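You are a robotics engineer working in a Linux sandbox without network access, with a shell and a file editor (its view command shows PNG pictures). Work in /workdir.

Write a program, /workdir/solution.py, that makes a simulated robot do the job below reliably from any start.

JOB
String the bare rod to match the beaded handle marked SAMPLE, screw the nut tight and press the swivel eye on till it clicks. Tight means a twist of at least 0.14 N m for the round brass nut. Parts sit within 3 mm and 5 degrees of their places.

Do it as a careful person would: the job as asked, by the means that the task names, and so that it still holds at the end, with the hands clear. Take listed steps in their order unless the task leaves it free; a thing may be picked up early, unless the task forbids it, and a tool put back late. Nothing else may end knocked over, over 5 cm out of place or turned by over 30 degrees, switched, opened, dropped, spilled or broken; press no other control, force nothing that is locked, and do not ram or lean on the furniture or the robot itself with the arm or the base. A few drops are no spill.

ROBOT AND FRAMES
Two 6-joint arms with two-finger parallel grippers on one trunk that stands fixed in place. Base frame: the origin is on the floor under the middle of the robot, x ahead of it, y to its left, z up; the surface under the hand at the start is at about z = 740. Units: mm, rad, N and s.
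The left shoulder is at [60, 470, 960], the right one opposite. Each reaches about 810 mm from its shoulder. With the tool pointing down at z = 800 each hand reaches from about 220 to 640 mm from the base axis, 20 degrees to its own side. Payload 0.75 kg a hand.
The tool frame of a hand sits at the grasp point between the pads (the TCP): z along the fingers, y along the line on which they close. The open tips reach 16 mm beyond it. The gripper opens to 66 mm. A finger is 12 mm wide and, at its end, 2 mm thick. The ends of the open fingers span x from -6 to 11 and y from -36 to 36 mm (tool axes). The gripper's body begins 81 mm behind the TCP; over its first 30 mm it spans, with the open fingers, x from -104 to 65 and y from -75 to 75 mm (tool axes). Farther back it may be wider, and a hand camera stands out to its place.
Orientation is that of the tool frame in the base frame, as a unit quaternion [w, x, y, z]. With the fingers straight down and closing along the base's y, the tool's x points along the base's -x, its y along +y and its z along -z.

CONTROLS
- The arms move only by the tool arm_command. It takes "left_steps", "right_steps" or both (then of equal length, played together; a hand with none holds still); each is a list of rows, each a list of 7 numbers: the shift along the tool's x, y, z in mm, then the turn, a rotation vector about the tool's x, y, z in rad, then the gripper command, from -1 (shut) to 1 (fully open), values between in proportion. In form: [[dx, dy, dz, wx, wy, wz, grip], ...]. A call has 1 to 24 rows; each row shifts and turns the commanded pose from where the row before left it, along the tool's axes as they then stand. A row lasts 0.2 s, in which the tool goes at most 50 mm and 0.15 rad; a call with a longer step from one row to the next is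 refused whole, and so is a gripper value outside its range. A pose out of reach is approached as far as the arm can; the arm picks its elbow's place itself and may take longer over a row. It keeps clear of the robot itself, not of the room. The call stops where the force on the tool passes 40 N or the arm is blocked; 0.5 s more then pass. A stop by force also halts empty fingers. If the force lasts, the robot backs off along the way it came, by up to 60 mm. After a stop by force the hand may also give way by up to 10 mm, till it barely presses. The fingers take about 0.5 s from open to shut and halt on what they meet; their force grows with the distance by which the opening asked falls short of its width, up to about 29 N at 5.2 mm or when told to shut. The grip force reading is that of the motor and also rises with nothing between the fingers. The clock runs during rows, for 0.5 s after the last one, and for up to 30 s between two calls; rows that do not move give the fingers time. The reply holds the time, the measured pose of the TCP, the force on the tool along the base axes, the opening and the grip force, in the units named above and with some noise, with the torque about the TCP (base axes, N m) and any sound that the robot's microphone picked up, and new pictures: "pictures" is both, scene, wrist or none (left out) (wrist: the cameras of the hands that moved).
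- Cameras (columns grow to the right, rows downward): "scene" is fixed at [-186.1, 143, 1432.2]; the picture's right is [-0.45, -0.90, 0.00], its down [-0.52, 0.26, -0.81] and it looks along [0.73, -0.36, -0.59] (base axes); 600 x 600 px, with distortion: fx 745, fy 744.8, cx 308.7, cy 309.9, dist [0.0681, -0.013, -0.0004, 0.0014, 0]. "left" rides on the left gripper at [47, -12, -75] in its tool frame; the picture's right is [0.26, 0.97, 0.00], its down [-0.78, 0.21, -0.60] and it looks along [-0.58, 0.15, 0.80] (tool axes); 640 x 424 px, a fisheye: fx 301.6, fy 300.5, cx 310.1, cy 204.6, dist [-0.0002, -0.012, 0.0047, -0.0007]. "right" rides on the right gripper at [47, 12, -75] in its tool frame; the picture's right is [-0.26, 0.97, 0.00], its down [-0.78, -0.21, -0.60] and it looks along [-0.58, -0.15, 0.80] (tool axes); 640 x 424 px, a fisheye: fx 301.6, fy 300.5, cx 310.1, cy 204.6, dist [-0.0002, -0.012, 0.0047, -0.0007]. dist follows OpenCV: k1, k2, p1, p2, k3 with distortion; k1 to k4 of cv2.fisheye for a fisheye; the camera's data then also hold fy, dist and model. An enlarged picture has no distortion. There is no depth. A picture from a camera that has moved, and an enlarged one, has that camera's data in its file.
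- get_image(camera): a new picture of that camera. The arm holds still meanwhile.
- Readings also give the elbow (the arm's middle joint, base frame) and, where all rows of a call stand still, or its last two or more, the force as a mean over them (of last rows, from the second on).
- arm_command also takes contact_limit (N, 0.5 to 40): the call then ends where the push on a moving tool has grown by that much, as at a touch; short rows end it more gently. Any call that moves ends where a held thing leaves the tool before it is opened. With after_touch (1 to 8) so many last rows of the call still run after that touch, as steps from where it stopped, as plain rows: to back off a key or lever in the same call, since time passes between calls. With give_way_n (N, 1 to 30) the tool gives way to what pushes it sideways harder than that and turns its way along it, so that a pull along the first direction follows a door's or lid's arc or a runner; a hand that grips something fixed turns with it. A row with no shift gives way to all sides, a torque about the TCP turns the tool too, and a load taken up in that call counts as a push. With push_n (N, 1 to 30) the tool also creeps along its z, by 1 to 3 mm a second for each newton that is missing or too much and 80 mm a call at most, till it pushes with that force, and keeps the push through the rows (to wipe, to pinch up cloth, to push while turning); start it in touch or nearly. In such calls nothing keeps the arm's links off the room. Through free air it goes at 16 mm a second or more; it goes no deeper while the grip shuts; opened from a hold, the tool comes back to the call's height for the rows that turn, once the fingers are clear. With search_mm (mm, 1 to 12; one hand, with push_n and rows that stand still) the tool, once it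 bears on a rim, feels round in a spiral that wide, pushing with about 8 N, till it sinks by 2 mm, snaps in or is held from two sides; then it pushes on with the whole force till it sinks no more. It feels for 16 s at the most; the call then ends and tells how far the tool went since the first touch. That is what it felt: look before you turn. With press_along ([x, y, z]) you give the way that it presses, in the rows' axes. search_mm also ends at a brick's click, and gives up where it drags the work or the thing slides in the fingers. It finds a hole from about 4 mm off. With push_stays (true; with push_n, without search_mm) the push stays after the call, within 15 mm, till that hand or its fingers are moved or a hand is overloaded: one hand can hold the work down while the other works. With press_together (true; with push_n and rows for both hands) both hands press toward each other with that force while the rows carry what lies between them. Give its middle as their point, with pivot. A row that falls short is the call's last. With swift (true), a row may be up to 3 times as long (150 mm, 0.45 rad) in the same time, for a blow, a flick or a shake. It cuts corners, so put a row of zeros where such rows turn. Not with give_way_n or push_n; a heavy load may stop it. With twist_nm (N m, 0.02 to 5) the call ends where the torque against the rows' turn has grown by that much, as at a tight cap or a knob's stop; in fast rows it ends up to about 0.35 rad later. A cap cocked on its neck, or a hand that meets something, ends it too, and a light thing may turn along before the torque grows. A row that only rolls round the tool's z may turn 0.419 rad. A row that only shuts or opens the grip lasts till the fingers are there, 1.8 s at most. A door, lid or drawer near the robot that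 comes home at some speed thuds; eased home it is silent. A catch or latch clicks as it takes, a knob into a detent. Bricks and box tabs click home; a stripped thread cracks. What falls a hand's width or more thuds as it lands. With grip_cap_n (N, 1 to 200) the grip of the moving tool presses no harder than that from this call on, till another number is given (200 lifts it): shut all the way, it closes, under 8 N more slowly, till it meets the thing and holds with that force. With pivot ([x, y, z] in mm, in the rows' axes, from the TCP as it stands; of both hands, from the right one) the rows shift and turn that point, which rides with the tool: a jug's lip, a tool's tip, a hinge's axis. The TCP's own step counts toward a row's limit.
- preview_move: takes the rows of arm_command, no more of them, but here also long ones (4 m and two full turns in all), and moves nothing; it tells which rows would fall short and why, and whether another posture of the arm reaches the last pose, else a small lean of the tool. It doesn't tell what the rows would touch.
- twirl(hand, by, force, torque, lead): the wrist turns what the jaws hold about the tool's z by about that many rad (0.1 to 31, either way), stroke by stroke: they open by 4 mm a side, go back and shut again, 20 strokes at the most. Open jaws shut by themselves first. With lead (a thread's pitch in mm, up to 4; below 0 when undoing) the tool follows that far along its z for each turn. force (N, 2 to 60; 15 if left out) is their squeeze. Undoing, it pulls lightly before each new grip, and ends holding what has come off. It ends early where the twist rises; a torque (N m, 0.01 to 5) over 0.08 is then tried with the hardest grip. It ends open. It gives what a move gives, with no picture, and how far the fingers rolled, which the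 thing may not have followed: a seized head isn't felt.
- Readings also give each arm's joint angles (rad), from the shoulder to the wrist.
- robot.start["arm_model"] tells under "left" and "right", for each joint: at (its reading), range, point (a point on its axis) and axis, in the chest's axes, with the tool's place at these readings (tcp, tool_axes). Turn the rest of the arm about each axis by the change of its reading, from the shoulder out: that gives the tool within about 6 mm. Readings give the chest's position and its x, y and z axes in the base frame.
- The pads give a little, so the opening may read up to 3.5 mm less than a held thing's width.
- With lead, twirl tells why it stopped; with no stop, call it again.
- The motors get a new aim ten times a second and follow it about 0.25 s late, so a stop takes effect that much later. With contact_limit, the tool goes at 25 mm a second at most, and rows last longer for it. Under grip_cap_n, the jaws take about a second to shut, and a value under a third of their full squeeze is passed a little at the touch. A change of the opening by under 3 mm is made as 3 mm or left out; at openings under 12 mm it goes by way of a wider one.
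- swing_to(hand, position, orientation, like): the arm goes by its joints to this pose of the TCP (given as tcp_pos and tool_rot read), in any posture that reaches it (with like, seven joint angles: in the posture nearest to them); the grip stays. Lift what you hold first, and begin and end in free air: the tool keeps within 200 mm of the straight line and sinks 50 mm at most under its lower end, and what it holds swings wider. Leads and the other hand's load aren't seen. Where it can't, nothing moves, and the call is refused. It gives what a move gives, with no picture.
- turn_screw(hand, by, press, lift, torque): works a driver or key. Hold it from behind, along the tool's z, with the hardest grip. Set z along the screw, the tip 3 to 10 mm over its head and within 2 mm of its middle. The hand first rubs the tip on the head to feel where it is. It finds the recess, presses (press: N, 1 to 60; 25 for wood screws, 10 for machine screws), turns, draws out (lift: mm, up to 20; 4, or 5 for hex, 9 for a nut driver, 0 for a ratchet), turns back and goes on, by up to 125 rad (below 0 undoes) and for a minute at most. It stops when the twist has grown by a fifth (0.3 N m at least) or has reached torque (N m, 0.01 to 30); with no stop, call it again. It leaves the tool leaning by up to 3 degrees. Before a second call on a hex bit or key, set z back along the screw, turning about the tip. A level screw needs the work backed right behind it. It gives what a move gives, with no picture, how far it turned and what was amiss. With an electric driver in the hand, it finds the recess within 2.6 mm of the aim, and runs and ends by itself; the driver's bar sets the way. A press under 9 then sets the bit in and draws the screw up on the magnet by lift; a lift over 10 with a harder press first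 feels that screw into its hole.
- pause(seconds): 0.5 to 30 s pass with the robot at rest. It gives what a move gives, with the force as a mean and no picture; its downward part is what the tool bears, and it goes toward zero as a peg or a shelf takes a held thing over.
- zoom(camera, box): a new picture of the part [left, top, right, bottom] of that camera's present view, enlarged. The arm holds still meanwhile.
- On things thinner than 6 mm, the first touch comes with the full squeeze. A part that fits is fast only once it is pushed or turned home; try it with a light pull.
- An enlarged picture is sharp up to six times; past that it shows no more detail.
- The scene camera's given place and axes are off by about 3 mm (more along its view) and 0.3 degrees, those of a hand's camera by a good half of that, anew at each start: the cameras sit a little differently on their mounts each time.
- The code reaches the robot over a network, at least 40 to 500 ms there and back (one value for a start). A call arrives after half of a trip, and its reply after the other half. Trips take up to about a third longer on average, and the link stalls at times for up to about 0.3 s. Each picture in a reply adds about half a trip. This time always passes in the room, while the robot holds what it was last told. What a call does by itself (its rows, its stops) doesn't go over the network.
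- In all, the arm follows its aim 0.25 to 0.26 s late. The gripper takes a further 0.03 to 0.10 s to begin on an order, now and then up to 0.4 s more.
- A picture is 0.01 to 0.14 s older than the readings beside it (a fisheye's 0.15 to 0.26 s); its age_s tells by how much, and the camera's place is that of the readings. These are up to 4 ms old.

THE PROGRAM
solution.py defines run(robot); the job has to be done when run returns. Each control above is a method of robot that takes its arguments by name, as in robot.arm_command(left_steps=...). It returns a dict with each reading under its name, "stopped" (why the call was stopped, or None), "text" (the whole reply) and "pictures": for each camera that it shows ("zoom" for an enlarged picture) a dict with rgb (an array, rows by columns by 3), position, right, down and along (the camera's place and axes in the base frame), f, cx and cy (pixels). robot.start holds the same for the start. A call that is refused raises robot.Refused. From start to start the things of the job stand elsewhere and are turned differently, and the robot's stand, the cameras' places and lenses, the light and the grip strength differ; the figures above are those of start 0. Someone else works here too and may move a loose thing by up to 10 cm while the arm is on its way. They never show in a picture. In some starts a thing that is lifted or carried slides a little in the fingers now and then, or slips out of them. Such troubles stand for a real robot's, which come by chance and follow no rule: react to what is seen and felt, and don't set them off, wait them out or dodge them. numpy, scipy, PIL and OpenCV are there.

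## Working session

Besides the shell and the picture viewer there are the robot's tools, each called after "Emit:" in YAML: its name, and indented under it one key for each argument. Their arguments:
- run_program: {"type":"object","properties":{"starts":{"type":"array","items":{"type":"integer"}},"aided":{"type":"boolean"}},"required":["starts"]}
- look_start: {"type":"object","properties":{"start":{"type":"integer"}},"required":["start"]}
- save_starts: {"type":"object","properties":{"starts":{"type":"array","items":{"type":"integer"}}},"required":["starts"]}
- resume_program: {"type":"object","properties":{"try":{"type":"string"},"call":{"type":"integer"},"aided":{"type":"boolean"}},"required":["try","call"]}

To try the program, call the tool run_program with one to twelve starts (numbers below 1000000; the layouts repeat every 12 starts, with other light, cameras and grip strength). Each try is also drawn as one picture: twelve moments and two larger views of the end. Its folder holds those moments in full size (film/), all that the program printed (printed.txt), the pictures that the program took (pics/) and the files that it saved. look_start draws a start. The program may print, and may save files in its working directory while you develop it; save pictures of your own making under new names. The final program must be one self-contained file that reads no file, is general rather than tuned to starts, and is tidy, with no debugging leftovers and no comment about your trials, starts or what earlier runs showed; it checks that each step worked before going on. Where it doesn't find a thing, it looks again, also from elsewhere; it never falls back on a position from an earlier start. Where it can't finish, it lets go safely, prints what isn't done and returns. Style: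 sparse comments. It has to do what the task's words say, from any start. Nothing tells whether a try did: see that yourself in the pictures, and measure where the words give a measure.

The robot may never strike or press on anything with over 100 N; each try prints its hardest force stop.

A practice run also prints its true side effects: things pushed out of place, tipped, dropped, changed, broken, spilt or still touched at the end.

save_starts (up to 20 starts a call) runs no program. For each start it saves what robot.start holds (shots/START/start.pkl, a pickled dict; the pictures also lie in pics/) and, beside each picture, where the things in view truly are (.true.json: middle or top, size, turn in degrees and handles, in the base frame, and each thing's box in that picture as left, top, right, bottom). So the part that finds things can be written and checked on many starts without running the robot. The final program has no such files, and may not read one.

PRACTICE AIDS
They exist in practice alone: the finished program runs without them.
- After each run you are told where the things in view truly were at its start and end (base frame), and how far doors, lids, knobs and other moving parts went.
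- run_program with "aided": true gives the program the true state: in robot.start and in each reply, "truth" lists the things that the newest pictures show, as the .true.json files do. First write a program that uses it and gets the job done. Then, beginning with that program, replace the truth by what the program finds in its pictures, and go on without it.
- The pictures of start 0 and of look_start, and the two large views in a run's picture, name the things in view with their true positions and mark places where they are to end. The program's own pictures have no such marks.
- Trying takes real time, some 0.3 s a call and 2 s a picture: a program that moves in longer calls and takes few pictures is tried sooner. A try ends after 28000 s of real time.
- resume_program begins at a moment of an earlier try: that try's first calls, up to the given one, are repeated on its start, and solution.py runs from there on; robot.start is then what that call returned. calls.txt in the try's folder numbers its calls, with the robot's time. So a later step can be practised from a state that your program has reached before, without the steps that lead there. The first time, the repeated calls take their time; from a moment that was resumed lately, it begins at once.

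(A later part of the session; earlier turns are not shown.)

```bash
cd /workdir && cat src/c_shapes.py src/cc_parts.py
```

```text
# ---------------------------------------------------------------- shapes and their outlines

def circle(radius, z, count=64):
    a = np.arange(count) * 2 * np.pi / count
    c, s = np.cos(a), np.sin(a)
    return np.column_stack([radius * c, radius * s, np.full(count, z)]), np.column_stack([-s, c, 0 * a])


class Turned:
    """A convex turned part; the profile (radius, z) runs from the lower mouth of its bore to the upper."""
    free_turns = 2

    def __init__(self, profile, sharp=None, bore=3.4, sink=1.25):
        self.profile = np.array(profile, float)
        self.radius = self.profile[:, 0].max()
        self.foot, self.top = self.profile[0, 1], self.profile[-1, 1]
        self.height = self.top - self.foot
        self.extent = float(np.linalg.norm(self.profile, axis=1).max())
        self.bore, self.sink = bore, sink
        self.normals = unit(np.diff(self.profile, axis=0)[:, ::-1] * [1, -1])
        self.sharp = np.ones(len(profile), bool) if sharp is None else np.isin(np.arange(len(profile)), sharp)
        rings = [circle(r, z) for r, z in self.profile]
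        self.rings, self.tangents = np.array([r[0] for r in rings]), rings[0][1]
        self.skin = self.rings[:, ::4].reshape(-1, 3)
        self.bodies = [self.skin]

    def outline(self, eye):
        """Visible edges from eye (part's frame): points, tangents and whether each is on the silhouette."""
        radial = eye[0] * self.tangents[:, 1] - eye[1] * self.tangents[:, 0]
        n, start = self.normals, self.profile[:-1]
        front = n[:, :1] * (radial - start[:, :1]) + n[:, 1:] * (eye[2] - start[:, 1:]) > 0
        below, above = np.vstack([front[:1], front]), np.vstack([front, front[-1:]])
        rim = below != above
        crease = below & above & self.sharp[:, None]
        crease[[0, -1], ::2] = False
        i, j = np.nonzero(rim | crease)
        points, tangents, outer = [self.rings[i, j]], [self.tangents[j]], [rim[i, j]]
        away, bearing = np.hypot(eye[0], eye[1]) + 1e-9, np.arctan2(eye[1], eye[0])
        for k in np.nonzero(front.any(1) & ~front.all(1))[0]:
            a, b = self.profile[k], self.profile[k + 1]
            half = np.arccos(np.clip((a[0] + n[k, 1] / n[k, 0] * (a[1] - eye[2])) / away, -1, 1))
            count = int(norm(b - a) * away / norm(eye) + 0.5)
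            rz = a + (np.arange(count)[:, None] + 0.5) / max(count, 1) * (b - a)
            for side in (-half, half) if count else ():
                lift = np.array([heading(bearing + side), UP])
                points.append(rz @ lift)
                tangents.append(np.tile(unit(b - a) @ lift, (count, 1)))
                outer.append(np.ones(count, bool))
        for end, sign in ((0, -1), (-1, 1)):
            mouth, z = self.profile[end]
            over = sign * (eye[2] - z)
            if self.bore and over > 0:
                p, t = circle(self.bore, z - sign * self.sink, 24)
                through = p[:, :2] + (eye[:2] - p[:, :2]) * self.sink / (over + self.sink)
                seen = np.linalg.norm(through, axis=1) < mouth - 0.2
                points.append(p[seen])
                tangents.append(t[seen])
                outer.append(np.zeros(seen.sum(), bool))
        return np.vstack(points), np.vstack(tangents), np.concatenate(outer)


class Stepped(Turned):
    """A turned part that may hide some of its own edges."""

    def outline(self, eye):
        points, tangents, outer = super().outline(eye)
        walk = points[:, None] + unit(eye - points)[:, None] * np.arange(1, 24)[:, None]
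        wall = np.interp(walk[..., Z], self.profile[:, 1], self.profile[:, 0], left=0, right=0)
        seen = (np.hypot(walk[..., X], walk[..., Y]) > wall - 0.2).all(1)
        return points[seen], tangents[seen], outer[seen]


class Eye:
    """The swivel eye: a socket about the origin, open toward -z, under a ring in the xz plane."""
    free_turns = 3

    def __init__(self, radius=8.05, height=13.1, ring=10.45, wire=2.48, centre=18.1, chamfer=0.85, mouth=4.3):
        h = height / 2
        self.socket = Turned([(mouth, -h), (radius - chamfer, -h), (radius, chamfer - h),
                              (radius, h - chamfer), (radius - chamfer, h), (0, h)], sharp=range(5), bore=0)
        self.radius, self.ring, self.wire, self.centre = radius, ring, wire, centre
        self.foot, self.top = -h, centre + ring + wire
        self.height = self.top - self.foot
        self.extent = self.top
        hoop = np.array([circle(ring + wire * np.cos(a), wire * np.sin(a), 16)[0] for a in np.arange(6) * np.pi / 3])
        hoop = hoop[..., [0, 2, 1]] + centre * UP
        self.skin = np.vstack([self.socket.skin, *hoop])
        self.bodies = [self.socket.skin] + [hoop[:, [k - 1, k]].reshape(-1, 3) for k in range(16)]

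    def outline(self, eye):
        points, tangents, outer = self.socket.outline(eye)
        core, along = (v[:, [0, 2, 1]] for v in circle(self.ring, 0, 48))
        core = core + self.centre * UP
        sight = unit(eye - points)
        offset = core[None] - points[:, None]
        ahead = np.maximum(np.einsum("ijk,ik->ij", offset, sight), 0)
        seen = ((offset ** 2).sum(-1) - ahead ** 2).min(1) > (self.wire + 0.1) ** 2
        aside = self.wire * unit(np.cross(along, eye - core))
        wire, along = np.vstack([core + aside, core - aside]), np.vstack([along, along])
        sight = unit(eye - wire)
        walk = wire[:, None] + sight[:, None] * np.arange(0, 36, 1.5)[:, None]
        in_socket = (np.hypot(walk[..., 0], walk[..., 1]) < self.radius + 0.2) & (abs(walk[..., 2]) < 0.2 - self.foot)
        in_ring = np.hypot(np.hypot(walk[..., 0], walk[..., 2] - self.centre) - self.ring, walk[..., 1]) < self.wire - 0.1
        clear = ~(in_socket | in_ring).any(1)
        return (np.vstack([points[seen], wire[clear]]), np.vstack([tangents[seen], along[clear]]),
                np.concatenate([outer[seen], np.ones(clear.sum(), bool)]))


class Wires:
    """Straight edges that are always in sight."""
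    free_turns = 3

    def __init__(self, segments, spacing=1.0):
        runs = [np.linspace(a, b, int(norm(np.subtract(b, a)) / spacing) + 3)[1:-1] for a, b in segments]
        self.points = np.vstack(runs)
        self.tangents = np.vstack([np.tile(unit(np.subtract(b, a)), (len(r), 1)) for r, (a, b) in zip(runs, segments)])

    def outline(self, eye):
        return self.points, self.tangents, np.ones(len(self.points), bool)


def finger_edges(opening):
    edges = np.array([[(8.8, 0, 16.0), (-0.7, -0.1, 15.4)], [(-0.6, -0.3, 15.3), (-9.0, 2.1, -9.0)],
                      [(8.65, 1.8, 16.0), (13.1, 9.8, -4.0)]]) + [0, opening / 2, 0]
    return Wires(np.vstack([edges, edges * [1, -1, 1]]), 0.7)


def rectangle(x, y, z):
    corners = [(-x, -y, z), (x, -y, z), (x, y, z), (-x, y, z)]
    return list(zip(corners, corners[1:] + corners[:1]))


def mirrored(upper, **details):
    return Turned([(r, -z) for r, z in upper[::-1]] + upper, **details)


def barrel(half):
    return mirrored([(13.8, half - 5.15), (12.8, half - 2.42), (10.4, half - 0.92), (6.5, half), (4.6, half)],
                    sharp=(0, 9))


SHAPES = {
    "bead": barrel(9.12),
    "long": barrel(15.1),
    "spacer": mirrored([(12.5, 3.2), (11.7, 4.0), (4.65, 4.0)]),
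    "nut": mirrored([(10.0, 3.7), (9.2, 4.5), (4.0, 4.5)], sink=0.7),
    "cup": Turned([(4.65, -6), (8.5, -6), (12, -2), (12, 5.45), (11.45, 6), (4.65, 6)]),
    "eye": Eye(),
}
CUP_BASE = Wires(list(zip(circle(8.5, -6, 32)[0], np.roll(circle(8.5, -6, 32)[0], 1, 0))))
ROD_END = Turned([(3, -45), (3, -22), (3, -1), (2, 0), (0, 0)], sharp=(1, 3), bore=0)
CROWN = Stepped([(10, -18.2), (10, -10.8), (9.2, -10), (3, -10), (3, -1), (2, 0), (0, 0)], sharp=(0, 1, 2, 5), bore=0)
PLATE, BLOCK, COLLAR = (40, 45, 8), (20, 26, 47.4), 55.0
STAND = Wires(rectangle(*PLATE) + rectangle(*BLOCK), 3)


def edge_heights(view, grid, normals, blur):
    """Height of the colour step along each row's normal at the pixels of that row."""
    gx, gy = view.slopes(grid, blur)
    nx, ny = normals[:, None, :1], normals[:, None, 1:]
    across, along = ((gx * nx + gy * ny) ** 2).sum(-1), ((gx * ny - gy * nx) ** 2).sum(-1)
    return np.sqrt(np.maximum(across - 3 * along, 0))


def drawn(view, shape, pose):
    points, tangents, outer = shape.outline(pose.R.T @ (view.pose.p - pose.p))
    points = pose(points)
    pixels = view.project(points)
    normals = unit(view.project(points + 0.1 * tangents @ pose.R.T) - pixels)[:, ::-1] * [1, -1]
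    return points, pixels, normals, outer


def match_edges(view, shape, pose, reach):
    """For each outline point: its place, the offset to the edge in the picture (mm), a weight, and the offset's slope."""
    points, pixels, normals, outer = drawn(view, shape, pose)
    scale = view.scale(pose.p)
    span = max(reach * scale, 2.0)
    offsets = np.linspace(-span, span, 15)
    height = edge_heights(view, pixels[:, None] + normals[:, None] * offsets[:, None], normals, span / 7)
    left, mid, right = height[:, :-2], height[:, 1:-1], height[:, 2:]
    merit = mid / (mid + 12) * ((mid >= left) & (mid > right)) * np.exp(-(offsets[1:-1] / span) ** 2)
    pick = np.arange(len(points)), merit.argmax(1)
    bend = np.maximum(2 * mid[pick] - left[pick] - right[pick], 1e-6)
    shift = offsets[1:-1][pick[1]] + np.clip((right[pick] - left[pick]) / (2 * bend), -0.5, 0.5) * span / 7
    weight = mid[pick] ** 2 / (mid[pick] ** 2 + 36) * (merit[pick] > 0) * view.shows(pixels)
    slope = np.einsum("kij,ij->ik", view.project(points + 0.1 * np.eye(3)[:, None]) - pixels, normals) / (0.1 * scale)
    return points, shift / scale, weight, slope


def fit(view, shape, pose, reaches=(3, 2, 1.4, 1, 0.7, 0.5, 0.35, 0.35), depth_slack=20.0, turn_slack=0.3):
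    """Moves a shape's pose until its outline lies on the picture's edges."""
    start = pose
    sight = unit(pose.p - view.pose.p)
    for reach in reaches:
        points, offset, weight, slope = match_edges(view, shape, pose, reach)
        axes = pose.R[:, :shape.free_turns]
        J = np.hstack([slope, np.cross(points - pose.p, slope) @ axes])
        noise = max(reach, 2 / view.scale(pose.p)) / 4
        prior = np.diag([1e-3] * 3 + [turn_slack ** -2] * shape.free_turns)
        prior[:3, :3] += np.outer(sight, sight) / depth_slack ** 2
        gone = np.concatenate([pose.p - start.p, cv2.Rodrigues(pose.R @ start.R.T)[0].ravel() @ axes])
        step = np.zeros(len(gone))
        for wide in (3, 1.5, 1):
            w = weight / (1 + ((offset - J @ step) / (wide * noise)) ** 2) ** 2 / (3 * noise) ** 2
            step = np.linalg.solve(J.T * w @ J + prior, J.T * w @ offset - prior @ gone)
        pose = Pose(pose.p + step[:3], turn(axes @ step[3:]) @ pose.R)
    return pose


def support(view, shape, pose):
    """The share of a shape's outline that lies on edges, as far as the picture shows it."""
    tolerance = max(0.15, 0.8 / view.scale(pose.p))
    _, offset, weight, _ = match_edges(view, shape, pose, 3 * tolerance)
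    _, pixels, _, outer = drawn(view, shape, pose)
    worth = np.where(outer, 1.0, 0.5)
    return float(worth @ (weight * np.exp(-0.5 * (offset / tolerance) ** 2)) / max(worth @ view.shows(pixels), worth.sum() / 2))


# ---------------------------------------------------------------- finding the loose parts

FORMS = {"brown": ["bead"], "black": ["bead"], "yellow": ["bead"], "red": ["long"], "cream": ["spacer"],
         "teal": ["spacer"], "pink": ["spacer"], "brass": ["cup", "nut", "eye"]}
GLARE = {"brass": ("cream", "yellow", "white"), "cream": ("white",), "pink": ("white",)}
GLARE_ANGLE = 0.12  # A level face mirrors the lamps when it is seen from straight above.
HELD, LIKELY, SURE = 0.33, 0.45, 0.58
FLIP = turn([np.pi, 0, 0])
CLOSE = (1.4, 1, 0.7, 0.5, 0.35, 0.35)


class Part:
    """A loose part; `up` tells which way its z has to point on the rod (0: either)."""

    def __init__(self, colour, form, pose=None, score=0.0, up=0):
        self.colour, self.form, self.pose, self.score, self.up = colour, form, pose, score, up
        self.mark, self.failed = None, []

    def __str__(self):
        return f"{self.colour} {'bead' if self.form == 'long' else self.form}"

    def resembles(self, other):
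        return str(self) == str(other) and (self.form != "cup" or self.pose.z @ other.pose.z > 0)

    @property
    def shape(self):
        return SHAPES[self.form]

    @property
    def skin(self):
        return self.pose(self.shape.skin)

    @property
    def axis(self):
        """The bore's direction, upward."""
        return self.pose.z * np.copysign(1, self.pose.z[2])

    @property
    def mouth(self):
        """For a held part: the end of the bore that meets the rod, with z up the bore and y along the closing line."""
        z = self.up * self.pose.z
        x = unit(np.cross([0, 1, 0], z))
        return Pose(self.pose.p + z * self.shape.foot, np.column_stack([x, np.cross(z, x), z]))

    @property
    def flat(self):
        return angle(self.axis, UP) < 0.15


def surest(*parts):
    return max(parts, key=lambda part: part.score)


def silhouette(view, shape, pose):
    mask = np.zeros(view.labels.shape, np.uint8)
    for body in shape.bodies:
        view.paint(mask, pose(body))
    return mask


def grown(mask, pixels):
    return cv2.distanceTransform(1 - mask, cv2.DIST_L2, 3) <= pixels


def likeness(view, colour, form, pose, known=False):
    """How well (0 to 1) a part at this pose explains the picture's edges and colours."""
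    shape, scale = SHAPES[form], view.scale(pose.p) / 2
    inside, seen, mask = silhouette(view, shape, pose), view.hidden[::2, ::2] == 0, view.mask(colour, *GLARE.get(colour, ()))
    around = grown(inside, 3 * scale + 2) & ~grown(inside, 0.7 * scale + 1) & seen
    inside = (inside > 0) & seen
    if not inside.any() or not around.any():
        return 0.0
    own, white = view.mask(colour), view.mask("white")
    filled = min(1.0, mask[inside].mean() / 0.55, np.average(own[inside], weights=1 - 0.96 * white[inside]) / 0.2)
    if known:
        filled, mask = max(filled, 0.65), own
    elif colour == "cream" and angle(view.pose.p - pose.p, UP) < GLARE_ANGLE:
        filled *= 0.6
    if colour == "cream":
        filled *= np.interp(view.mask("pink")[inside].mean(), (0.03, 0.07), (1, 0.3))
    if form == "cup" and angle(pose.p - view.pose.p, pose.z) < 0.5:
        filled *= min(1.0, 0.4 + 2 * support(view, CUP_BASE, pose))
    return support(view, shape, pose) * filled * (1 - 0.6 * (mask > white)[around].mean())


def attitudes(form, level):
    """Ways for a part to lie: at level 0 the usual ones, then leaning on something, then on its side."""
    if form == "eye":
        ways = [[(1.8, 0)], [(1.45, 0), (2.1, 0)], [(0, 0), (1.75, 0.6), (1.75, -0.6)]][level]
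        return [turn(UP * a) @ turn([tilt, 0, 0]) @ turn(UP * roll) for tilt, roll in ways for a in np.arange(24) * np.pi / 12]
    tilt, count = [(0, 1), (0.62, 7), (1.5, 8)][level]
    ends = [np.eye(3), FLIP] if form == "cup" else [np.eye(3)]
    return [turn(tilt * heading(a)) @ end for a in np.arange(count) * (np.pi if level == 2 else 2 * np.pi) / count for end in ends]


def shifts(view, shape, pose, spread, pitch):
    """Places within `spread` mm across the line of sight, and how well the shape's outline meets edges at each."""
    _, pixels, normals, _ = drawn(view, shape, pose)
    steps = np.arange(-(spread // pitch), spread // pitch + 1) * pitch
    places = pose.p + np.array(list(product(steps, steps))) @ swing(UP, pose.p - view.pose.p)[:, :2].T
    grid = pixels[:, None] + view.project(places) - view.project(pose.p)
    height = edge_heights(view, grid, normals, 0.6 * pitch * view.scale(pose.p)) * view.shows(grid)
    return places, (height / (height + 10)).mean(0)


def first_guesses(view, form, level, point):
    shape, guesses = SHAPES[form], []
    middle = view.on_level(view.project(point), BENCH + 4 - shape.foot)
    for R in attitudes(form, level):
        pose = Pose(middle - 0.37 * (shape.top + shape.foot) * R[:, Z], R)
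        places, merit = shifts(view, shape, pose, min(12, 0.6 * shape.extent), 1.5)
        guesses.append((merit.max(), Pose(places[merit.argmax()], R)))
    return [pose for _, pose in sorted(guesses, key=lambda guess: -guess[0])[:4]]


def recognise(view, colour, point, depth_slack, forms=None, enough=0.72):
    """The part of a colour that best explains the blob at a point."""
    best = Part(colour, FORMS[colour][0], Pose(point), 0.0)
    for level in range(3):
        rough = []
        for form in forms or FORMS[colour]:
            for pose in first_guesses(view, form, level, point):
                pose = fit(view, SHAPES[form], pose, (3, 2.2, 1.6, 1.1, 0.8), depth_slack, 0.1 if form == "eye" else 0.3)
                rough.append((support(view, SHAPES[form], pose), form, pose))
        for _, form, pose in sorted(rough, key=lambda r: -r[0])[:3]:
            pose = fit(view, SHAPES[form], pose, CLOSE, depth_slack)
            afloat = max(0, abs(pose(SHAPES[form].skin)[:, Z].min() - BENCH - 4) - 12)
            best = surest(best, Part(colour, form, pose, likeness(view, colour, form, pose) - 0.02 * level - 0.03 * afloat))
        if best.form == "cup":
            best = surest(best, refit(view, Part(colour, "cup", best.pose @ Pose(2 * UP, FLIP)), depth_slack))
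        if best.score > enough:
            break
    return best


def blobs(view, colours, size=8.0):
    """Places at bench height where the picture has a patch of these colours, by default about as large as a part."""
    mask = view.mask(*colours).astype(np.float32)
    scale = view.scale(view.on_level(view.size / 2, BENCH)) / 2
    shrink = float(np.clip(4 / size / scale, 0.05, 1))
    mask = cv2.resize(mask, None, fx=shrink, fy=shrink, interpolation=cv2.INTER_AREA)
    sigma = max(size * scale * shrink, 1.0)
    heat = cv2.GaussianBlur(mask, (0, 0), sigma, borderType=cv2.BORDER_CONSTANT) - cv2.GaussianBlur(mask, (0, 0), 3 * sigma)
    peak = cv2.dilate(heat, np.ones((2 * int(1.5 * sigma) + 1,) * 2, np.uint8))
    rows, columns = np.nonzero((heat == peak) & (heat > 0.2))
    pixels = (np.column_stack([columns, rows]) + 0.5) * view.size[0] / mask.shape[1] - 0.5
    return [view.on_level(pixel, BENCH + 10) for pixel in pixels]


def bores(view):
    """Places where a spot as large as a bore lies amid white-out."""
    _, _, stats, middles = cv2.connectedComponentsWithStats(np.uint8(view.small.min(-1) < 225), connectivity=4)
    points = view.on_level(2 * np.nan_to_num(middles), BENCH + 10)
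    return [point for point, area in zip(points[1:], stats[1:, cv2.CC_STAT_AREA]) if 3 < area / view.scale(point) ** 2 < 25]


def refit(view, part, depth_slack):
    """The same part, fitted again from near its last pose."""
    pose = fit(view, part.shape, part.pose, (4, 3, 2), depth_slack, 0.02)
    pose = fit(view, part.shape, pose, (2, *CLOSE), depth_slack)
    return Part(part.colour, part.form, pose, likeness(view, part.colour, part.form, pose, part.score > SURE))


def locate(view, shape, pose, spread, depth_slack):
    """Seeks an upright shape within `spread` mm across the line of sight; returns its pose and support."""
    pitch, found = max(1.0, spread / 12), []
    places, merit = shifts(view, shape, pose, spread, pitch)
    while len(found) < 4 and merit.max() > 0:
        place = places[merit.argmax()]
        merit[np.linalg.norm(places - place, axis=1) < 2.5 * pitch] = 0
        seen = fit(view, shape, Pose(place, pose.R), (2 * pitch, 1.5 * pitch, *CLOSE), depth_slack, 0.015)
        found.append((seen, support(view, shape, seen)))
    return max(found, key=lambda entry: entry[1], default=(pose, 0.0))


def raised_ground(view, part):
    """Points on boards and plates about a part that lies on the bench; None if it lies on one of them."""
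    scale, floor = view.scale(part.pose.p) / 2, part.skin[:, Z].min()
    free = ~grown(silhouette(view, part.shape, part.pose), 1.0 * scale)
    mask = cv2.morphologyEx(view.mask("board", "wood", "white") * free, cv2.MORPH_OPEN, np.ones((int(1.5 * scale) | 1,) * 2, np.uint8))
    ring = view.project(circle(part.shape.radius + 4, floor)[0] + [*part.pose.p[:2], 0]) / 2
    if sample(mask, ring).sum() > sample(view.mask("bench") * free, ring).sum() and (part.flat or part.form == "eye"):
        return None
    steps = np.arange(-39, 40, 3)
    points = np.array([(x, y, 6.5) for x in steps for y in steps]) + [*part.pose.p[:2], floor]
    pixels = view.project(points + 1.5 * UP)
    return points[view.shows(pixels) & (sample(mask, pixels / 2) > 0)]


def parts_in(view, depth_slack):
    """All that looks like a loose part, the surest first."""
    found = []
    for colour in FORMS:
        points = blobs(view, [colour])
        if colour in ("cream", "pink"):
            points += [bore for bore in bores(view) if all(norm(bore - point) > 7 for point in points)]
        for point in points:
            if 190 < point[X] < 860 and abs(point[Y]) < 900 and view.shows(view.project(point), 10 * view.scale(point)):
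                found.append(recognise(view, colour, point, depth_slack))
                if colour == "cream":
                    found.append(recognise(view, "brass", point, depth_slack, ["cup", "nut"], 0.0))
    for part in found:
        part.score *= 1.0 if view.shows(view.project(part.pose.p)) else 0.65
    kept = []
    for part in sorted(found, key=lambda part: -part.score):
        if part.score > 0.12 and all(norm(part.skin.mean(0) - other.skin.mean(0)) > 19 for other in kept):
            kept.append(part)
    return kept


def stands_in(view):
    """For each stand in the picture: its support, its foot and the share of label yellow on it."""
    found = []
    for point in blobs(view, ["wood", "yellow"], 26):
        seen, _ = locate(view, STAND, Pose([*point[:2], BENCH]), 42, 10)
        seen = fit(view, STAND, Pose(view.on_level(view.project(seen.p), BENCH)), (3, 2, *CLOSE), 2, 0.002)
        if view.shows(view.project(seen.p), 35 * view.scale(seen.p)):
            area = view.paint(np.zeros(view.labels.shape, np.uint8), seen(STAND.points))
            found.append((support(view, STAND, seen), seen.p, float(view.mask("yellow")[area > 0].mean())))
    return found


def read_beads(view, foot):
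    """The colours between the brass ends of an upright handle, from below, and the share of the picture that agrees."""
    toward = np.arctan2(*(view.pose.p - foot)[1::-1])
    ring = np.array([12.5 * heading(toward + a) for a in np.linspace(-0.7, 0.7, 9)])
    pixels = view.project(foot + ring + (COLLAR + np.arange(230.0))[:, None, None] * UP) / 2
    sums = {colour: np.r_[0, np.cumsum(sample(view.mask(colour), pixels).mean(1))] for colour in FORMS}
    ways = {z: (sums["brass"][z] - 0.3 * z, []) for z in range(5, 20)}
    for z in range(10, 200):
        for colour, slack in product(list(FORMS)[:-1], (-1, 0, 1)):
            below = z - round(SHAPES[FORMS[colour][0]].height) + slack
            if below in ways:
                merit = ways[below][0] + sums[colour][z] - sums[colour][below] - 0.3 * (z - below) - 0.7 * abs(slack)
                ways[z] = max(ways.get(z, (-np.inf,)), (merit, ways[below][1] + [colour]))
    merit, colours, z = max((merit + sums["brass"][z + 14] - sums["brass"][z], colours, z) for z, (merit, colours) in ways.items())
    return colours, (merit + 0.3 * z) / (z + 14)
```

```bash
cd /workdir && cat src/h_work.py
```

```text
# ---------------------------------------------------------------- the work

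FREE_RUN = {"nut": 13.0, "eye": 7.0}
JOINT_STIFFNESS = np.array([43, 265, 227, 30, 37, 10.4]) * 1e3


class Job(Bench):

    # -- picking up and putting down

    def candidates(self, wanted, least):
        def cost(part):
            return (self.main.distance(part.pose.p) / 500 + len(part.failed) - 8 * min(part.score, 0.65)
                    - 3 * wanted.up * part.pose.z[Z] * (part.form == "cup"))
        return sorted((part for part in self.parts if str(part) == str(wanted) and part.score > least), key=cost)

    def choose(self, wanted):
        def found():
            return any(part.form != "cup" or wanted.up * part.pose.z[Z] > -0.5 or part.failed for part in self.candidates(wanted, SURE))

        self.search(found, [part.pose.p for part in self.candidates(wanted, 0.3)[:3]])
        if not self.candidates(wanted, LIKELY):
            raise Stuck(f"no {wanted} was found")
        return self.candidates(wanted, LIKELY)[0]

    def inspect(self, arm, part, radius, wide=False):
        """Looks at a part with a hand camera and updates its pose; returns balls on the raised ground about it."""
        view, name, was = arm.look(part.skin.mean(0), radius), str(part), part.pose.p
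        seen, part.score = refit(view, part, 10), 0.0
        if wide or seen.score < SURE:
            for other in self.note(view, 12):
                if str(other) == name and norm(other.pose.p - was) < 32 and other.score > seen.score + 0.05:
                    seen = other
        dbg('  inspect', REC.n, part, seen.score, seen.pose.p, seen.pose.p - was, np.degrees(angle(seen.pose.z, UP)))
        if seen.score < max(LIKELY, part.score - 0.05):
            self.parts = [p for p in self.parts if p.score > 0]
            self.lost = was
            raise Setback(f"the {name} is not where it was")
        raised = raised_ground(view, seen)
        if not part.mark or part.mark[0] is not arm or norm(seen.pose.p - was) > 10:
            lying = seen.pose.p + (BENCH - seen.skin[:, Z].min()) * UP
            part.mark = arm, Mark(lying, [20, 20, 20 if raised is None else 0.7 if seen.flat else 1.2])
        mark, trust = part.mark[1], np.interp(seen.score, (0.58, 0.78), (0.25, 1))
        if seen.score > SURE:
            arm.sight(mark, seen.pose.p, norm(seen.pose.p - view.pose.p) / 150 / trust)
        if seen.score > 0.65 and seen.flat:
            arm.plumb(seen.axis, 0.02)
        moved = arm.calibrate()
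        pose, ray = moved @ seen.pose, moved.R @ unit(seen.pose.p - view.pose.p)
        part.colour, part.form, part.score = seen.colour, seen.form, seen.score
        part.pose = pose.shifted((1 - trust) * np.clip((mark.p - pose.p) @ ray, -4, 4) * ray)
        self.parts += [part] * (part not in self.parts)
        dbg('   calib', arm.offset * 100, arm.shoulder - arm.motors.shoulder, part.pose.p, 'raised', None if raised is None else len(raised))
        return balls([] if raised is None else moved(raised), 1.5)

    def grasp_for(self, arm, part, up, ground=balls([], 0), slack=6.0, near=None):
        down = -up * part.pose.z if up else -part.axis
        at_rod = self.main.upright(self.tip + 28 * UP + 18 * heading(self.main.azimuth(self.tip)), 0)
        least = 1.2 * angle(at_rod.z, -UP) * (arm is self.main)

        def bias(axes):
            lean = np.arccos(np.clip(axes[..., Z] @ down, -1, 1))
            again = sum(abs(axes[..., Y] @ tried[:, Y]) > 0.9 for hand, tried in part.failed if hand is arm)
            cost = np.minimum(lean ** 2, 1.5 * lean)
            if part.form == "eye":
                cost = 0.25 * cost + 0.7 * (axes[..., X] @ down < 0) * (arm is self.main)
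            return cost + 3 * (lean < least - 0.01) + 0.7 * again

        grasp = plan_grasp(arm, part, self.solid(arm, part), ground, bias, slack, near)
        dbg('  grasp', arm.name, *([grasp.cost, grasp.opening, arm.joints(grasp.over(part)), 'lean', angle(grasp.R[:, Z], -UP), least] if grasp else []))
        return grasp

    def approach(self, arm, part, up, grasp):
        """Brings the open fingers about a part, looking anew as they come nearer."""
        arm.jaws = 56.0
        for height, radius in ((80, 70), (45, 45)):
            self.go(arm, grasp.over(part, height), part)
            was = part.pose
            ground = self.inspect(arm, part, radius, wide=height > 50)
            if part.form == "cup" and up * part.pose.z[Z] < -0.5 < up * was.z[Z]:
                raise Setback("that cup lies the other way up")
            grasp = self.grasp_for(arm, part, up, ground, 1.0, arm.q)
            if not grasp:
                raise Setback(f"there is no room to take the {part}")
        self.go(arm, grasp.over(part, 45), part)
        arm.jaws = grasp.opening
        arm.line(grasp.over(part, part.skin[:, Z].max() - part.pose.p[Z] + 14), 7)
        was, score = part.pose, part.score
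        self.inspect(arm, part, 30)
        if max(score, part.score) < SURE and not part.failed:
            raise Setback(f"that may not be the {part}")
        if norm(was.p - part.pose.p) > 7 or abs(was.z @ part.pose.z) < 0.97:
            raise Setback(f"the {part} has moved")
        arm.settle(grasp.over(part, 9), across=1.5, along=3, tries=2)
        arm.line(grasp.over(part, 3.5), 4, rest=0)
        if arm.settle(grasp.over(part), across=1.5, pace=3, tries=4)[Z] > 2.3 + len(part.failed):
            raise Setback(f"the fingers did not get down to the {part}")

    def take(self, arm, part, up, grasp):
        try:
            self.approach(arm, part, up, grasp)
            tool = arm.tool
            arm.set_jaws(0.0)
            dbg('  closed', REC.n, arm.opening)
            if not arm.holds(part.shape):
                raise Setback(f"the fingers missed the {part}")
        except Setback:
            part.failed.append((arm, arm.tool.R))
            raise
        hold = tool.inverse() @ part.pose
        self.parts.remove(part)
        arm.load = Part(part.colour, part.form, Pose(hold.p * [1, 0, 1], hold.R), part.score, up or np.copysign(1, part.pose.z[Z]))
        arm.line(tool.shifted(45 * UP), 9)
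        self.check_load(arm)

    def check_load(self, arm, view=None):
        """Finds how the load sits between the fingers."""
        load, tool = arm.load, arm.tool
        view = view or arm.look(tool(load.skin.mean(0)), load.shape.extent + 8)
        square = load.pose.turned(swing(load.pose.z, load.pose.z * [1, 0, 1]))
        guesses = [square, load.pose] + [square.shifted(by) for by in ((4, 0, 0), (-4, 0, 0), (0, 0, 5))]
        guesses += [square.turned(about(Y, tilt)) for tilt in (0.4, -0.4, 0.8, -0.8)]
        guesses += [square.turned(about(X, tilt)) for tilt in (0.3, -0.3)]
        seen = Part(load.colour, load.form, tool @ load.pose)
        for guess in guesses:
            seen = surest(seen, refit(view, Part(load.colour, load.form, tool @ guess, 1.0), 4))
            if seen.score > 0.75:
                break
        hold = tool.inverse() @ seen.pose
        dbg('  load', REC.n, seen.score, arm.opening, hold.p, hold.p - load.pose.p, np.degrees(angle(hold.z, load.pose.z)), hold.z)
        load.score = seen.score
        if seen.score > HELD:
            load.pose = hold

    def free_spots(self, arm):
        """Bare places on the bench that this arm and the main one reach well, the best first."""
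        solid = self.solid(arm)
        taken = np.vstack([self.cells[~self.bare], solid[solid[:, Z] < BENCH + 30, :3]])
        room = cKDTree(taken[:, :2]).query(self.cells[:, :2])[0]
        cost = 6 * shortfall(room, 65) + np.maximum(0, 300 - self.cells[:, X]) ** 2 / 5000
        for hand, easy in ((arm, 590), (self.main, 550)):
            away = np.linalg.norm((self.cells - hand.shoulder)[:, :2], axis=1)
            cost += (np.maximum(0, away - easy) ** 2 + np.maximum(0, 400 - away) ** 2) / 8000
        for foot in (self.rod, self.sample):
            cost += np.maximum(0, 140 - np.linalg.norm(self.cells - foot, axis=1)) ** 2 / 2500
        cost[room < 26] = np.inf
        while np.isfinite(cost.min()):
            spot = self.cells[cost.argmin()]
            cost[np.linalg.norm(self.cells - spot, axis=1) < 50] = np.inf
            yield spot

    def plan_put(self, arm, spot):
        """The tool's pose that lays the load on a spot, as nearly the right way up as can be; or None."""
        load, solid, best = arm.load, self.solid(arm), (np.inf, None)
        if load.form == "eye":
            lies = [(0, about(X, 1.8)), (0, about(X, -1.8))]
        else:
            lies = [(abs(tilt), about(Y, tilt) @ load.mouth.R.T @ load.pose.R) for tilt in (0, 0.25, -0.25, 1.5, -1.5, 1.7, -1.7, np.pi)]
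        for (cost, R), yaw in product(lies, np.arange(24) * np.pi / 12):
            pose = Pose(spot - (load.shape.skin @ R[Z]).min() * UP, about(Z, yaw) @ R) @ load.pose.inverse()
            postures = [arm.joints(pose.shifted(height * UP)) for height in (0, 50)]
            cost = 4 * cost + 2 * shortfall(arm.ease(postures).min(), 0.45)
            if arm.ease(postures).min() > 0.02 and min(q[2] for q in postures) > 0.3 and cost < best[0]:
                gaps, lowest = arm.gaps(postures, arm.opening + 14, solid)
                cost += 5 * shortfall(gaps.min(), 25) + 0.1 * norm((postures[1] - arm.q)[[3, 5]])
                if gaps.min() > 6 and lowest[:, FINGER_BOXES:].min() > BENCH + 12 and cost < best[0]:
                    best = cost, pose.shifted(max(0, BENCH + 0.5 - lowest.min()) * UP)
        return best[1]

    def put_down(self, arm):
        pose = next(filter(None, (self.plan_put(arm, spot) for spot in islice(self.free_spots(arm), 6))), None)
        if not pose:
            raise Stuck(f"there is no place to put the {arm.load} down")
        dbg('  put', pose.p, arm.joints(pose))
        self.go(arm, pose.shifted(50 * UP))
        arm.line(pose.shifted(7 * UP), 8, rest=0)
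        arm.line(pose.shifted(-1.5 * UP), 2.5, learn=0)
        self.parts.append(Part(arm.load.colour, arm.load.form, arm.tool @ arm.load.pose, 0.9))
        arm.let_go()
        arm.line(pose.shifted(50 * UP), 10, rest=0)

    def pick(self, wanted):
        """Picks a part up with the main hand or, where that reaches it badly, with the other."""
        part = self.choose(wanted)
        dbg('== fetch', part, part.pose.p, part.score, 'call', REC.n, 't', REC.t)
        self.park(self.helper)
        arm, grasp = self.main, self.grasp_for(self.main, part, wanted.up)
        if not grasp or grasp.cost > 3:
            self.park(self.main)
            other = self.grasp_for(self.helper, part, wanted.up)
            if other and (not grasp or other.cost + 3 < grasp.cost):
                arm, grasp = self.helper, other
        if not grasp:
            part.failed.append((None, None))
            self.lost = part.pose.p
            raise Setback(f"the {part} can't be reached")
        if not arm.sightings:
            self.sight_stand(arm, Mark(self.rod, 1.5), 0.0)
        self.take(arm, part, wanted.up, grasp)

    def fetch(self, wanted):
        """Gets a part into the main hand, held so that it can go onto the rod; returns the plan for that."""
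        for _ in range(5):
            if not (self.main.load or self.helper.load):
                self.pick(wanted)
            if self.main.load and self.main.load.score > HELD and (plan := self.plan_mount()):
                return plan
            self.put_down(self.main if self.main.load else self.helper)
        raise Setback(f"no good hold of the {wanted} was found")

    # -- stringing

    def over_rod(self, yaw, place):
        """The tool's pose that has the load's mouth at a place, given from the rod's tip in the mouth's axes."""
        return Pose(self.tip, about(Z, yaw)) @ Pose(place) @ self.main.load.mouth.inverse()

    def lookout(self, height):
        """A place for over_rod, just so far aside that the camera sees the tip past the hand; and how freely it does (mm)."""
        arm = self.main
        view, mouth = arm.camera.hiding(arm.fingers + arm.burden), arm.tool @ arm.load.mouth
        clear = cv2.distanceTransform(1 - view.hidden, cv2.DIST_L2, 3)

        def freedom(place):
            return sample(clear, view.project(mouth([-place, -place - 12 * UP]))).min() / view.scale(mouth(-place))

        places = [aside * heading(way * np.pi / 4) + height * UP for aside in range(0, 32, 2) for way in range(8)]
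        best = max(places, key=lambda place: min(freedom(place), 6.5) - 0.05 * norm(place[:2]))
        return best, freedom(best)

    def plan_mount(self):
        """The best yaw of the hand about the rod, and how far down it the hand can take the load; or None."""
        arm, solid, best = self.main, self.solid(self.main), (np.inf, None)
        places, freedom = zip(self.lookout(22), self.lookout(12))
        dbg('  lookout', *places, *freedom)
        if min(freedom) < 3.3 or len(arm.load.failed) > 2 or abs(arm.load.pose.z[Y]) > 0.15:
            return None
        deepest = FREE_RUN.get(arm.load.form, self.tip[Z] - self.stack - 4)
        for yaw in arm.azimuth(self.tip) + np.arange(-12, 12) * np.pi / 12:
            again = sum(np.cos(yaw - tried) > 0.9 for tried in arm.load.failed)
            for depth in {min(deepest, depth) for depth in (70, 45, 25)}:
                postures = [arm.joints(self.over_rod(yaw, place)) for place in (*places, 22 * UP, -depth * UP)]
                ease = min(arm.ease(postures).min(), 2 * min(q[2] - 0.2 for q in postures))
                if ease > 0.03 and (gap := arm.gaps(postures, arm.opening, solid)[0][:, FINGER_BOXES + 2:].min()) > 8:
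                    cost = 2 * shortfall(ease, 0.6) + 5 * shortfall(gap, 25) + 0.05 * norm(postures[0][[3, 5]]) ** 2 - depth / 100
                    best = min(best, (cost + again, (yaw, depth)))
        dbg('  mount', best)
        return best[1]

    def line_up(self, yaw):
        """Brings the load's mouth just over the rod's tip."""
        arm = self.main
        self.tip_mark = Mark(self.tip_mark.p, [3, 3, 1.5])
        for height, spread in ((22, 7), (12, 3)):
            pose = self.over_rod(yaw, self.lookout(height)[0])
            self.go(arm, pose) if height > 20 else arm.line(pose, 6)
            view = arm.look((self.tip + arm.tool(arm.load.pose.p)) / 2, arm.load.shape.extent + 18)
            self.check_load(arm, view)
            if arm.load.score < HELD:
                raise Setback(f"the {arm.load} is not seen in the hand")
            self.find_tip(view.hiding(arm.burden), spread)
        arm.line(self.over_rod(yaw, 8 * UP), 5, rest=0)
        arm.settle(self.over_rod(yaw, 4 * UP), arm.load.mouth.p, along=2, pace=3)

    def lower(self, yaw, depth):
        """Takes the load down the rod; the soft arm stays behind if the bore has missed the tip or binds."""
        arm, mouth = self.main, self.main.load.mouth.p
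        for down in sorted({min(depth, down) for down in (2, 8, 14, depth)}):
            pose = self.over_rod(yaw, -down * UP)
            arm.line(pose, 2.5 if down < 15 else 6, learn=0.2)
            lag = arm.tool(mouth) - pose(mouth)
            dbg('  down', REC.n, down, lag, arm.force)
            if down > 2 and lag[Z] > down - 3 or norm(lag[:2]) > 6:
                raise Setback(f"the {arm.load} did not go onto the rod")

    def spot(self, view, part):
        """Seeks a part near its place on the rod, and updates its pose if it is there."""
        poses = [part.pose.turned(about(Z, a)) for a in np.arange(12 if part.form == "eye" else 1) * np.pi / 12]
        pose, score = max((locate(view, part.shape, pose, 5, 2) for pose in poses), key=lambda seen: seen[1])
        if part.form == "eye":
            pose = fit(view, part.shape, pose, (2, *CLOSE), 4, 0.1)
            score = support(view, part.shape, pose)
        inside = (silhouette(view, part.shape, pose) > 0) & (view.hidden[::2, ::2] == 0)
        filled = view.mask(part.colour, *GLARE.get(part.colour, ()))[inside].sum() / (inside.sum() + 1)
        dbg('  spot', REC.n, part, score, filled, pose.p - part.pose.p, pose.z)
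        if score > 0.48 and filled > 0.25:
            part.pose = pose
            return True

    def on_rod(self, part):
        """Whether a part is seen at its place on the rod, from here or from either side."""
        arm, middle = self.main, part.skin.mean(0)
        views = (self.face(arm, middle, heading(arm.azimuth(middle) + side) - UP, 220, 40) for side in (0.9, -0.9, 0))
        return self.spot(arm.look(middle, 40), part) or any(view and self.spot(view, part) for view in views)

    def string(self, part):
        arm = self.main
        yaw, depth = self.fetch(part)
        away = self.over_rod(yaw, 22 * UP)
        try:
            self.line_up(yaw)
            self.lower(yaw, depth)
        except Setback:
            self.take_stock()
            if arm.load:
                arm.load.failed.append(yaw)
            if arm.load or norm((arm.tool(ENDS) - self.tip)[:2]) > 40:
                raise
        arm.let_go()
        arm.line(arm.tool @ Pose(-45 * UP) if part.form == "eye" else away, 10)
        foot = self.tip[Z] - FREE_RUN[part.form] if part.form in FREE_RUN else self.stack
        part.pose = Pose([*self.tip[:2], foot - part.shape.foot], FLIP if part.up < 0 else None)
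        below, self.stack = self.stack, foot + round(part.shape.height)
        if not self.on_rod(part):
            self.stack, self.lost = below, self.rod
            raise Setback(f"the {part} is not on the rod")

    # -- the nut

    def grip_nut(self, roll, pads):
        arm = self.main
        for _ in range(4):
            arm.take_aim()
            if abs(arm.aim[5] - roll) > 0.2:
                arm.roll(roll)
            pose = arm.upright(self.tip - 16.5 * UP, roll + arm.offset[5], pads)
            if norm(arm.tool(pads) - pose(pads)) > 1.5:
                arm.settle(pose, pads, across=1.0, along=1.3, pace=3)
            arm.set_jaws(0.0)
            dbg('  grip', REC.n, arm.opening, arm.tool(pads) - pose(pads), arm.force)
            if arm.holds(SHAPES["nut"]) and abs((arm.tool(pads) - pose(pads))[Z]) < 2.6:
                return
            arm.set_jaws(34.0)
        raise Setback("the fingers missed the nut")

    def stroke(self, twist, slow=True):
        """Grips the nut and turns it; returns whether the given twist (N m) was reached."""
        arm = self.main
        sweep, pace, pads = (0.45, 0.04, (3, 0, 16)) if slow else (2.65, 0.4, (1.2, 0, 16))
        self.grip_nut(-sweep, pads)
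        stopped = arm.roll(sweep, pace, twist_nm=twist)
        dbg('  stroke', REC.n, twist, (stopped or '')[:70], arm.q[5] + sweep, arm.opening, arm.tool(pads) - self.tip, arm.moment)
        reached = stopped and "torque" in stopped and arm.holds(SHAPES["nut"])
        arm.set_jaws(34.0)
        return reached

    def find_nut(self, nut):
        """Looks at the nut from just above the rod; returns how far it has yet to go down."""
        arm = self.main
        self.go(arm, arm.upright(self.tip + 14 * UP, 0))
        if not self.spot(arm.look(nut.pose.p, 30), nut):
            raise Setback("the nut is not seen on the rod")
        self.tip[:2] = nut.pose.p[:2]
        return nut.pose.p[Z] - (self.tip[Z] - 14.5)

    def tighten(self, nut):
        self.main.jaws = 36.0
        self.find_nut(nut)
        self.main.line(self.main.upright(self.tip - 12 * UP, 0, (0, 0, 16)), 5)
        for _ in range(14):
            if self.stroke(0.1, slow=False):
                self.stroke(0.23)
                if any(self.stroke(twist) for twist in (0.2, 0.18, 0.16)):
                    break
        else:
            raise Setback("the nut does not come tight")
        self.lift_clear(self.main)
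        nut.pose.p[Z] = self.tip[Z] - 13.5
        if self.find_nut(nut) > 3:
            raise Setback("the nut has not gone down")
        self.stack, self.top = self.tip[Z] - 10, CROWN

    # -- the eye

    def comes_off(self):
        """Pulls lightly at the gripped eye, and sees whether its socket parts from the end cup."""
        arm, tool = self.main, self.main.tool
        cup, socket = tool([(12, 2, 45), (12, 2, 16)])
        before = arm.look((cup + socket) / 2, 22)
        arm.settle(tool.shifted(4.5 * UP), across=3, along=1.5, pace=2, tries=3)
        after = arm.look((cup + socket) / 2, 22)
        dbg('  lift', arm.tool.p - tool.p, arm.force)
        arm.line(tool.shifted(-2 * UP), 2, learn=0)
        zoomed = max(np.arange(0.97, 1.09, 0.01), key=lambda zoomed: track(before, after, zoomed, cup, (30, 12))[0])
        parted = track(before, after, zoomed, cup, (30, 12))[1] - track(before, after, zoomed, socket, (12, 3))[1]
        dbg('  pull', REC.n, parted)
        return norm(parted) > 0.8

    def press(self, eye):
        """Takes the eye's ring between the fingers and presses on its socket with their ends."""
        arm = self.main
        arm.jaws = 40.0
        for height in (48, 28):
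            roll = (arm.azimuth(eye.pose.p) - np.arctan2(*eye.pose.R[1::-1, X]) + np.pi / 2) % np.pi - np.pi / 2
            pose = arm.upright(eye.pose.p + height * UP, roll)
            self.go(arm, pose) if height > 40 else arm.line(pose, 6)
            if not self.spot(arm.look(eye.skin.mean(0), 35), eye):
                raise Setback("the eye is not seen on the rod")
        arm.jaws = 22.0
        arm.settle(arm.upright(eye.pose.p + 9.7 * UP, roll), pace=4)
        arm.set_jaws(0.0, 6)
        dbg('  ring', REC.n, arm.opening)
        if not 2 < arm.opening < 8:
            raise Setback("the fingers missed the eye's ring")
        arm.line(arm.tool.shifted(-3.2 * UP), 2, learn=0)
        aim, per_newton, arm.heard = arm.aim, arm.jacobian(arm.q, arm.tool(ENDS))[Z] / JOINT_STIFFNESS, []
        for force in range(6, 46, 3):
            arm.send([aim - force * per_newton] * 2)
            dbg('  press', REC.n, force, arm.force, arm.tool(ENDS) - eye.pose.p, arm.opening)
            clicked = any(word in sound for sound in arm.heard for word in ("click", "snap"))
            if clicked or norm(arm.force) > 33:
                break
        arm.send(list(np.linspace(arm.aim, aim, 5)))
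        if not clicked and self.comes_off():
            raise Setback("the eye did not click")
        arm.set_jaws(30.0)
        self.lift_clear(arm)

    # -- setbacks

    def lift_clear(self, arm):
        ends = arm.tool(ENDS)
        at_rod = self.tip is not None and norm((ends - self.tip)[:2]) < 30
        rise = (max(self.tip[Z], self.stack) + 22 if at_rod else BENCH + 50) - ends[Z]
        if rise > 3:
            arm.line(arm.in_reach(arm.tool.shifted(rise * UP)), 6, learn=0)

    def take_stock(self):
        reply = self.robot.pause(seconds=0.5)
        for arm in self.arms:
            arm.read(reply)
            if arm.load and arm.opening < 4:
                arm.load, self.lost = None, arm.tool.p

    def recover(self):
        """Frees the hands after a setback, and looks where a part has gone missing."""
        self.take_stock()
        for arm in self.arms:
            if not arm.load and arm.jaws == 0:
                arm.let_go()
            self.lift_clear(arm)
        if self.lost is not None:
            self.last_seen, self.lost = self.lost, None
            self.look_down(self.last_seen)

    def attempt(self, step, *details, tries=12):
        reason = None
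        for _ in range(tries):
            try:
                if reason:
                    self.recover()
                return step(*details)
            except (Setback, self.robot.Refused, np.linalg.LinAlgError, cv2.error) as trouble:
                reason = trouble
                dbg('SETBACK', REC.n, trouble)
                save(self)
        raise Stuck(reason)

    def leave(self):
        self.lost = None
        self.recover()
        for arm in self.arms:
            if arm.load:
                self.put_down(arm)
        for arm in self.arms:
            self.park(arm)


def run(robot):
    job = Job(robot)
    to_do = ["string the rod", "tighten the nut", "press the eye on"]
    try:
        job.attempt(job.raise_hands, tries=2)
        beads = [Part(colour, FORMS[colour][0]) for colour in job.attempt(job.survey, tries=3)]
        for part in (Part("brass", "cup", up=1), *beads, Part("brass", "cup", up=-1)):
            job.attempt(job.string, part)
            save(job)
        for part, fasten in ((Part("brass", "nut"), job.tighten), (Part("brass", "eye", up=1), job.press)):
            to_do.pop(0)
            job.attempt(job.string, part)
            save(job)
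            job.attempt(fasten, part, tries=4)
            save(job)
    except Stuck as reason:
        print(f"Not done: {', '.join(to_do)} ({reason}).")
    try:
        job.attempt(job.leave, tries=3)
    except Stuck as reason:
        print(f"The hands could not be taken clear ({reason}).")
```

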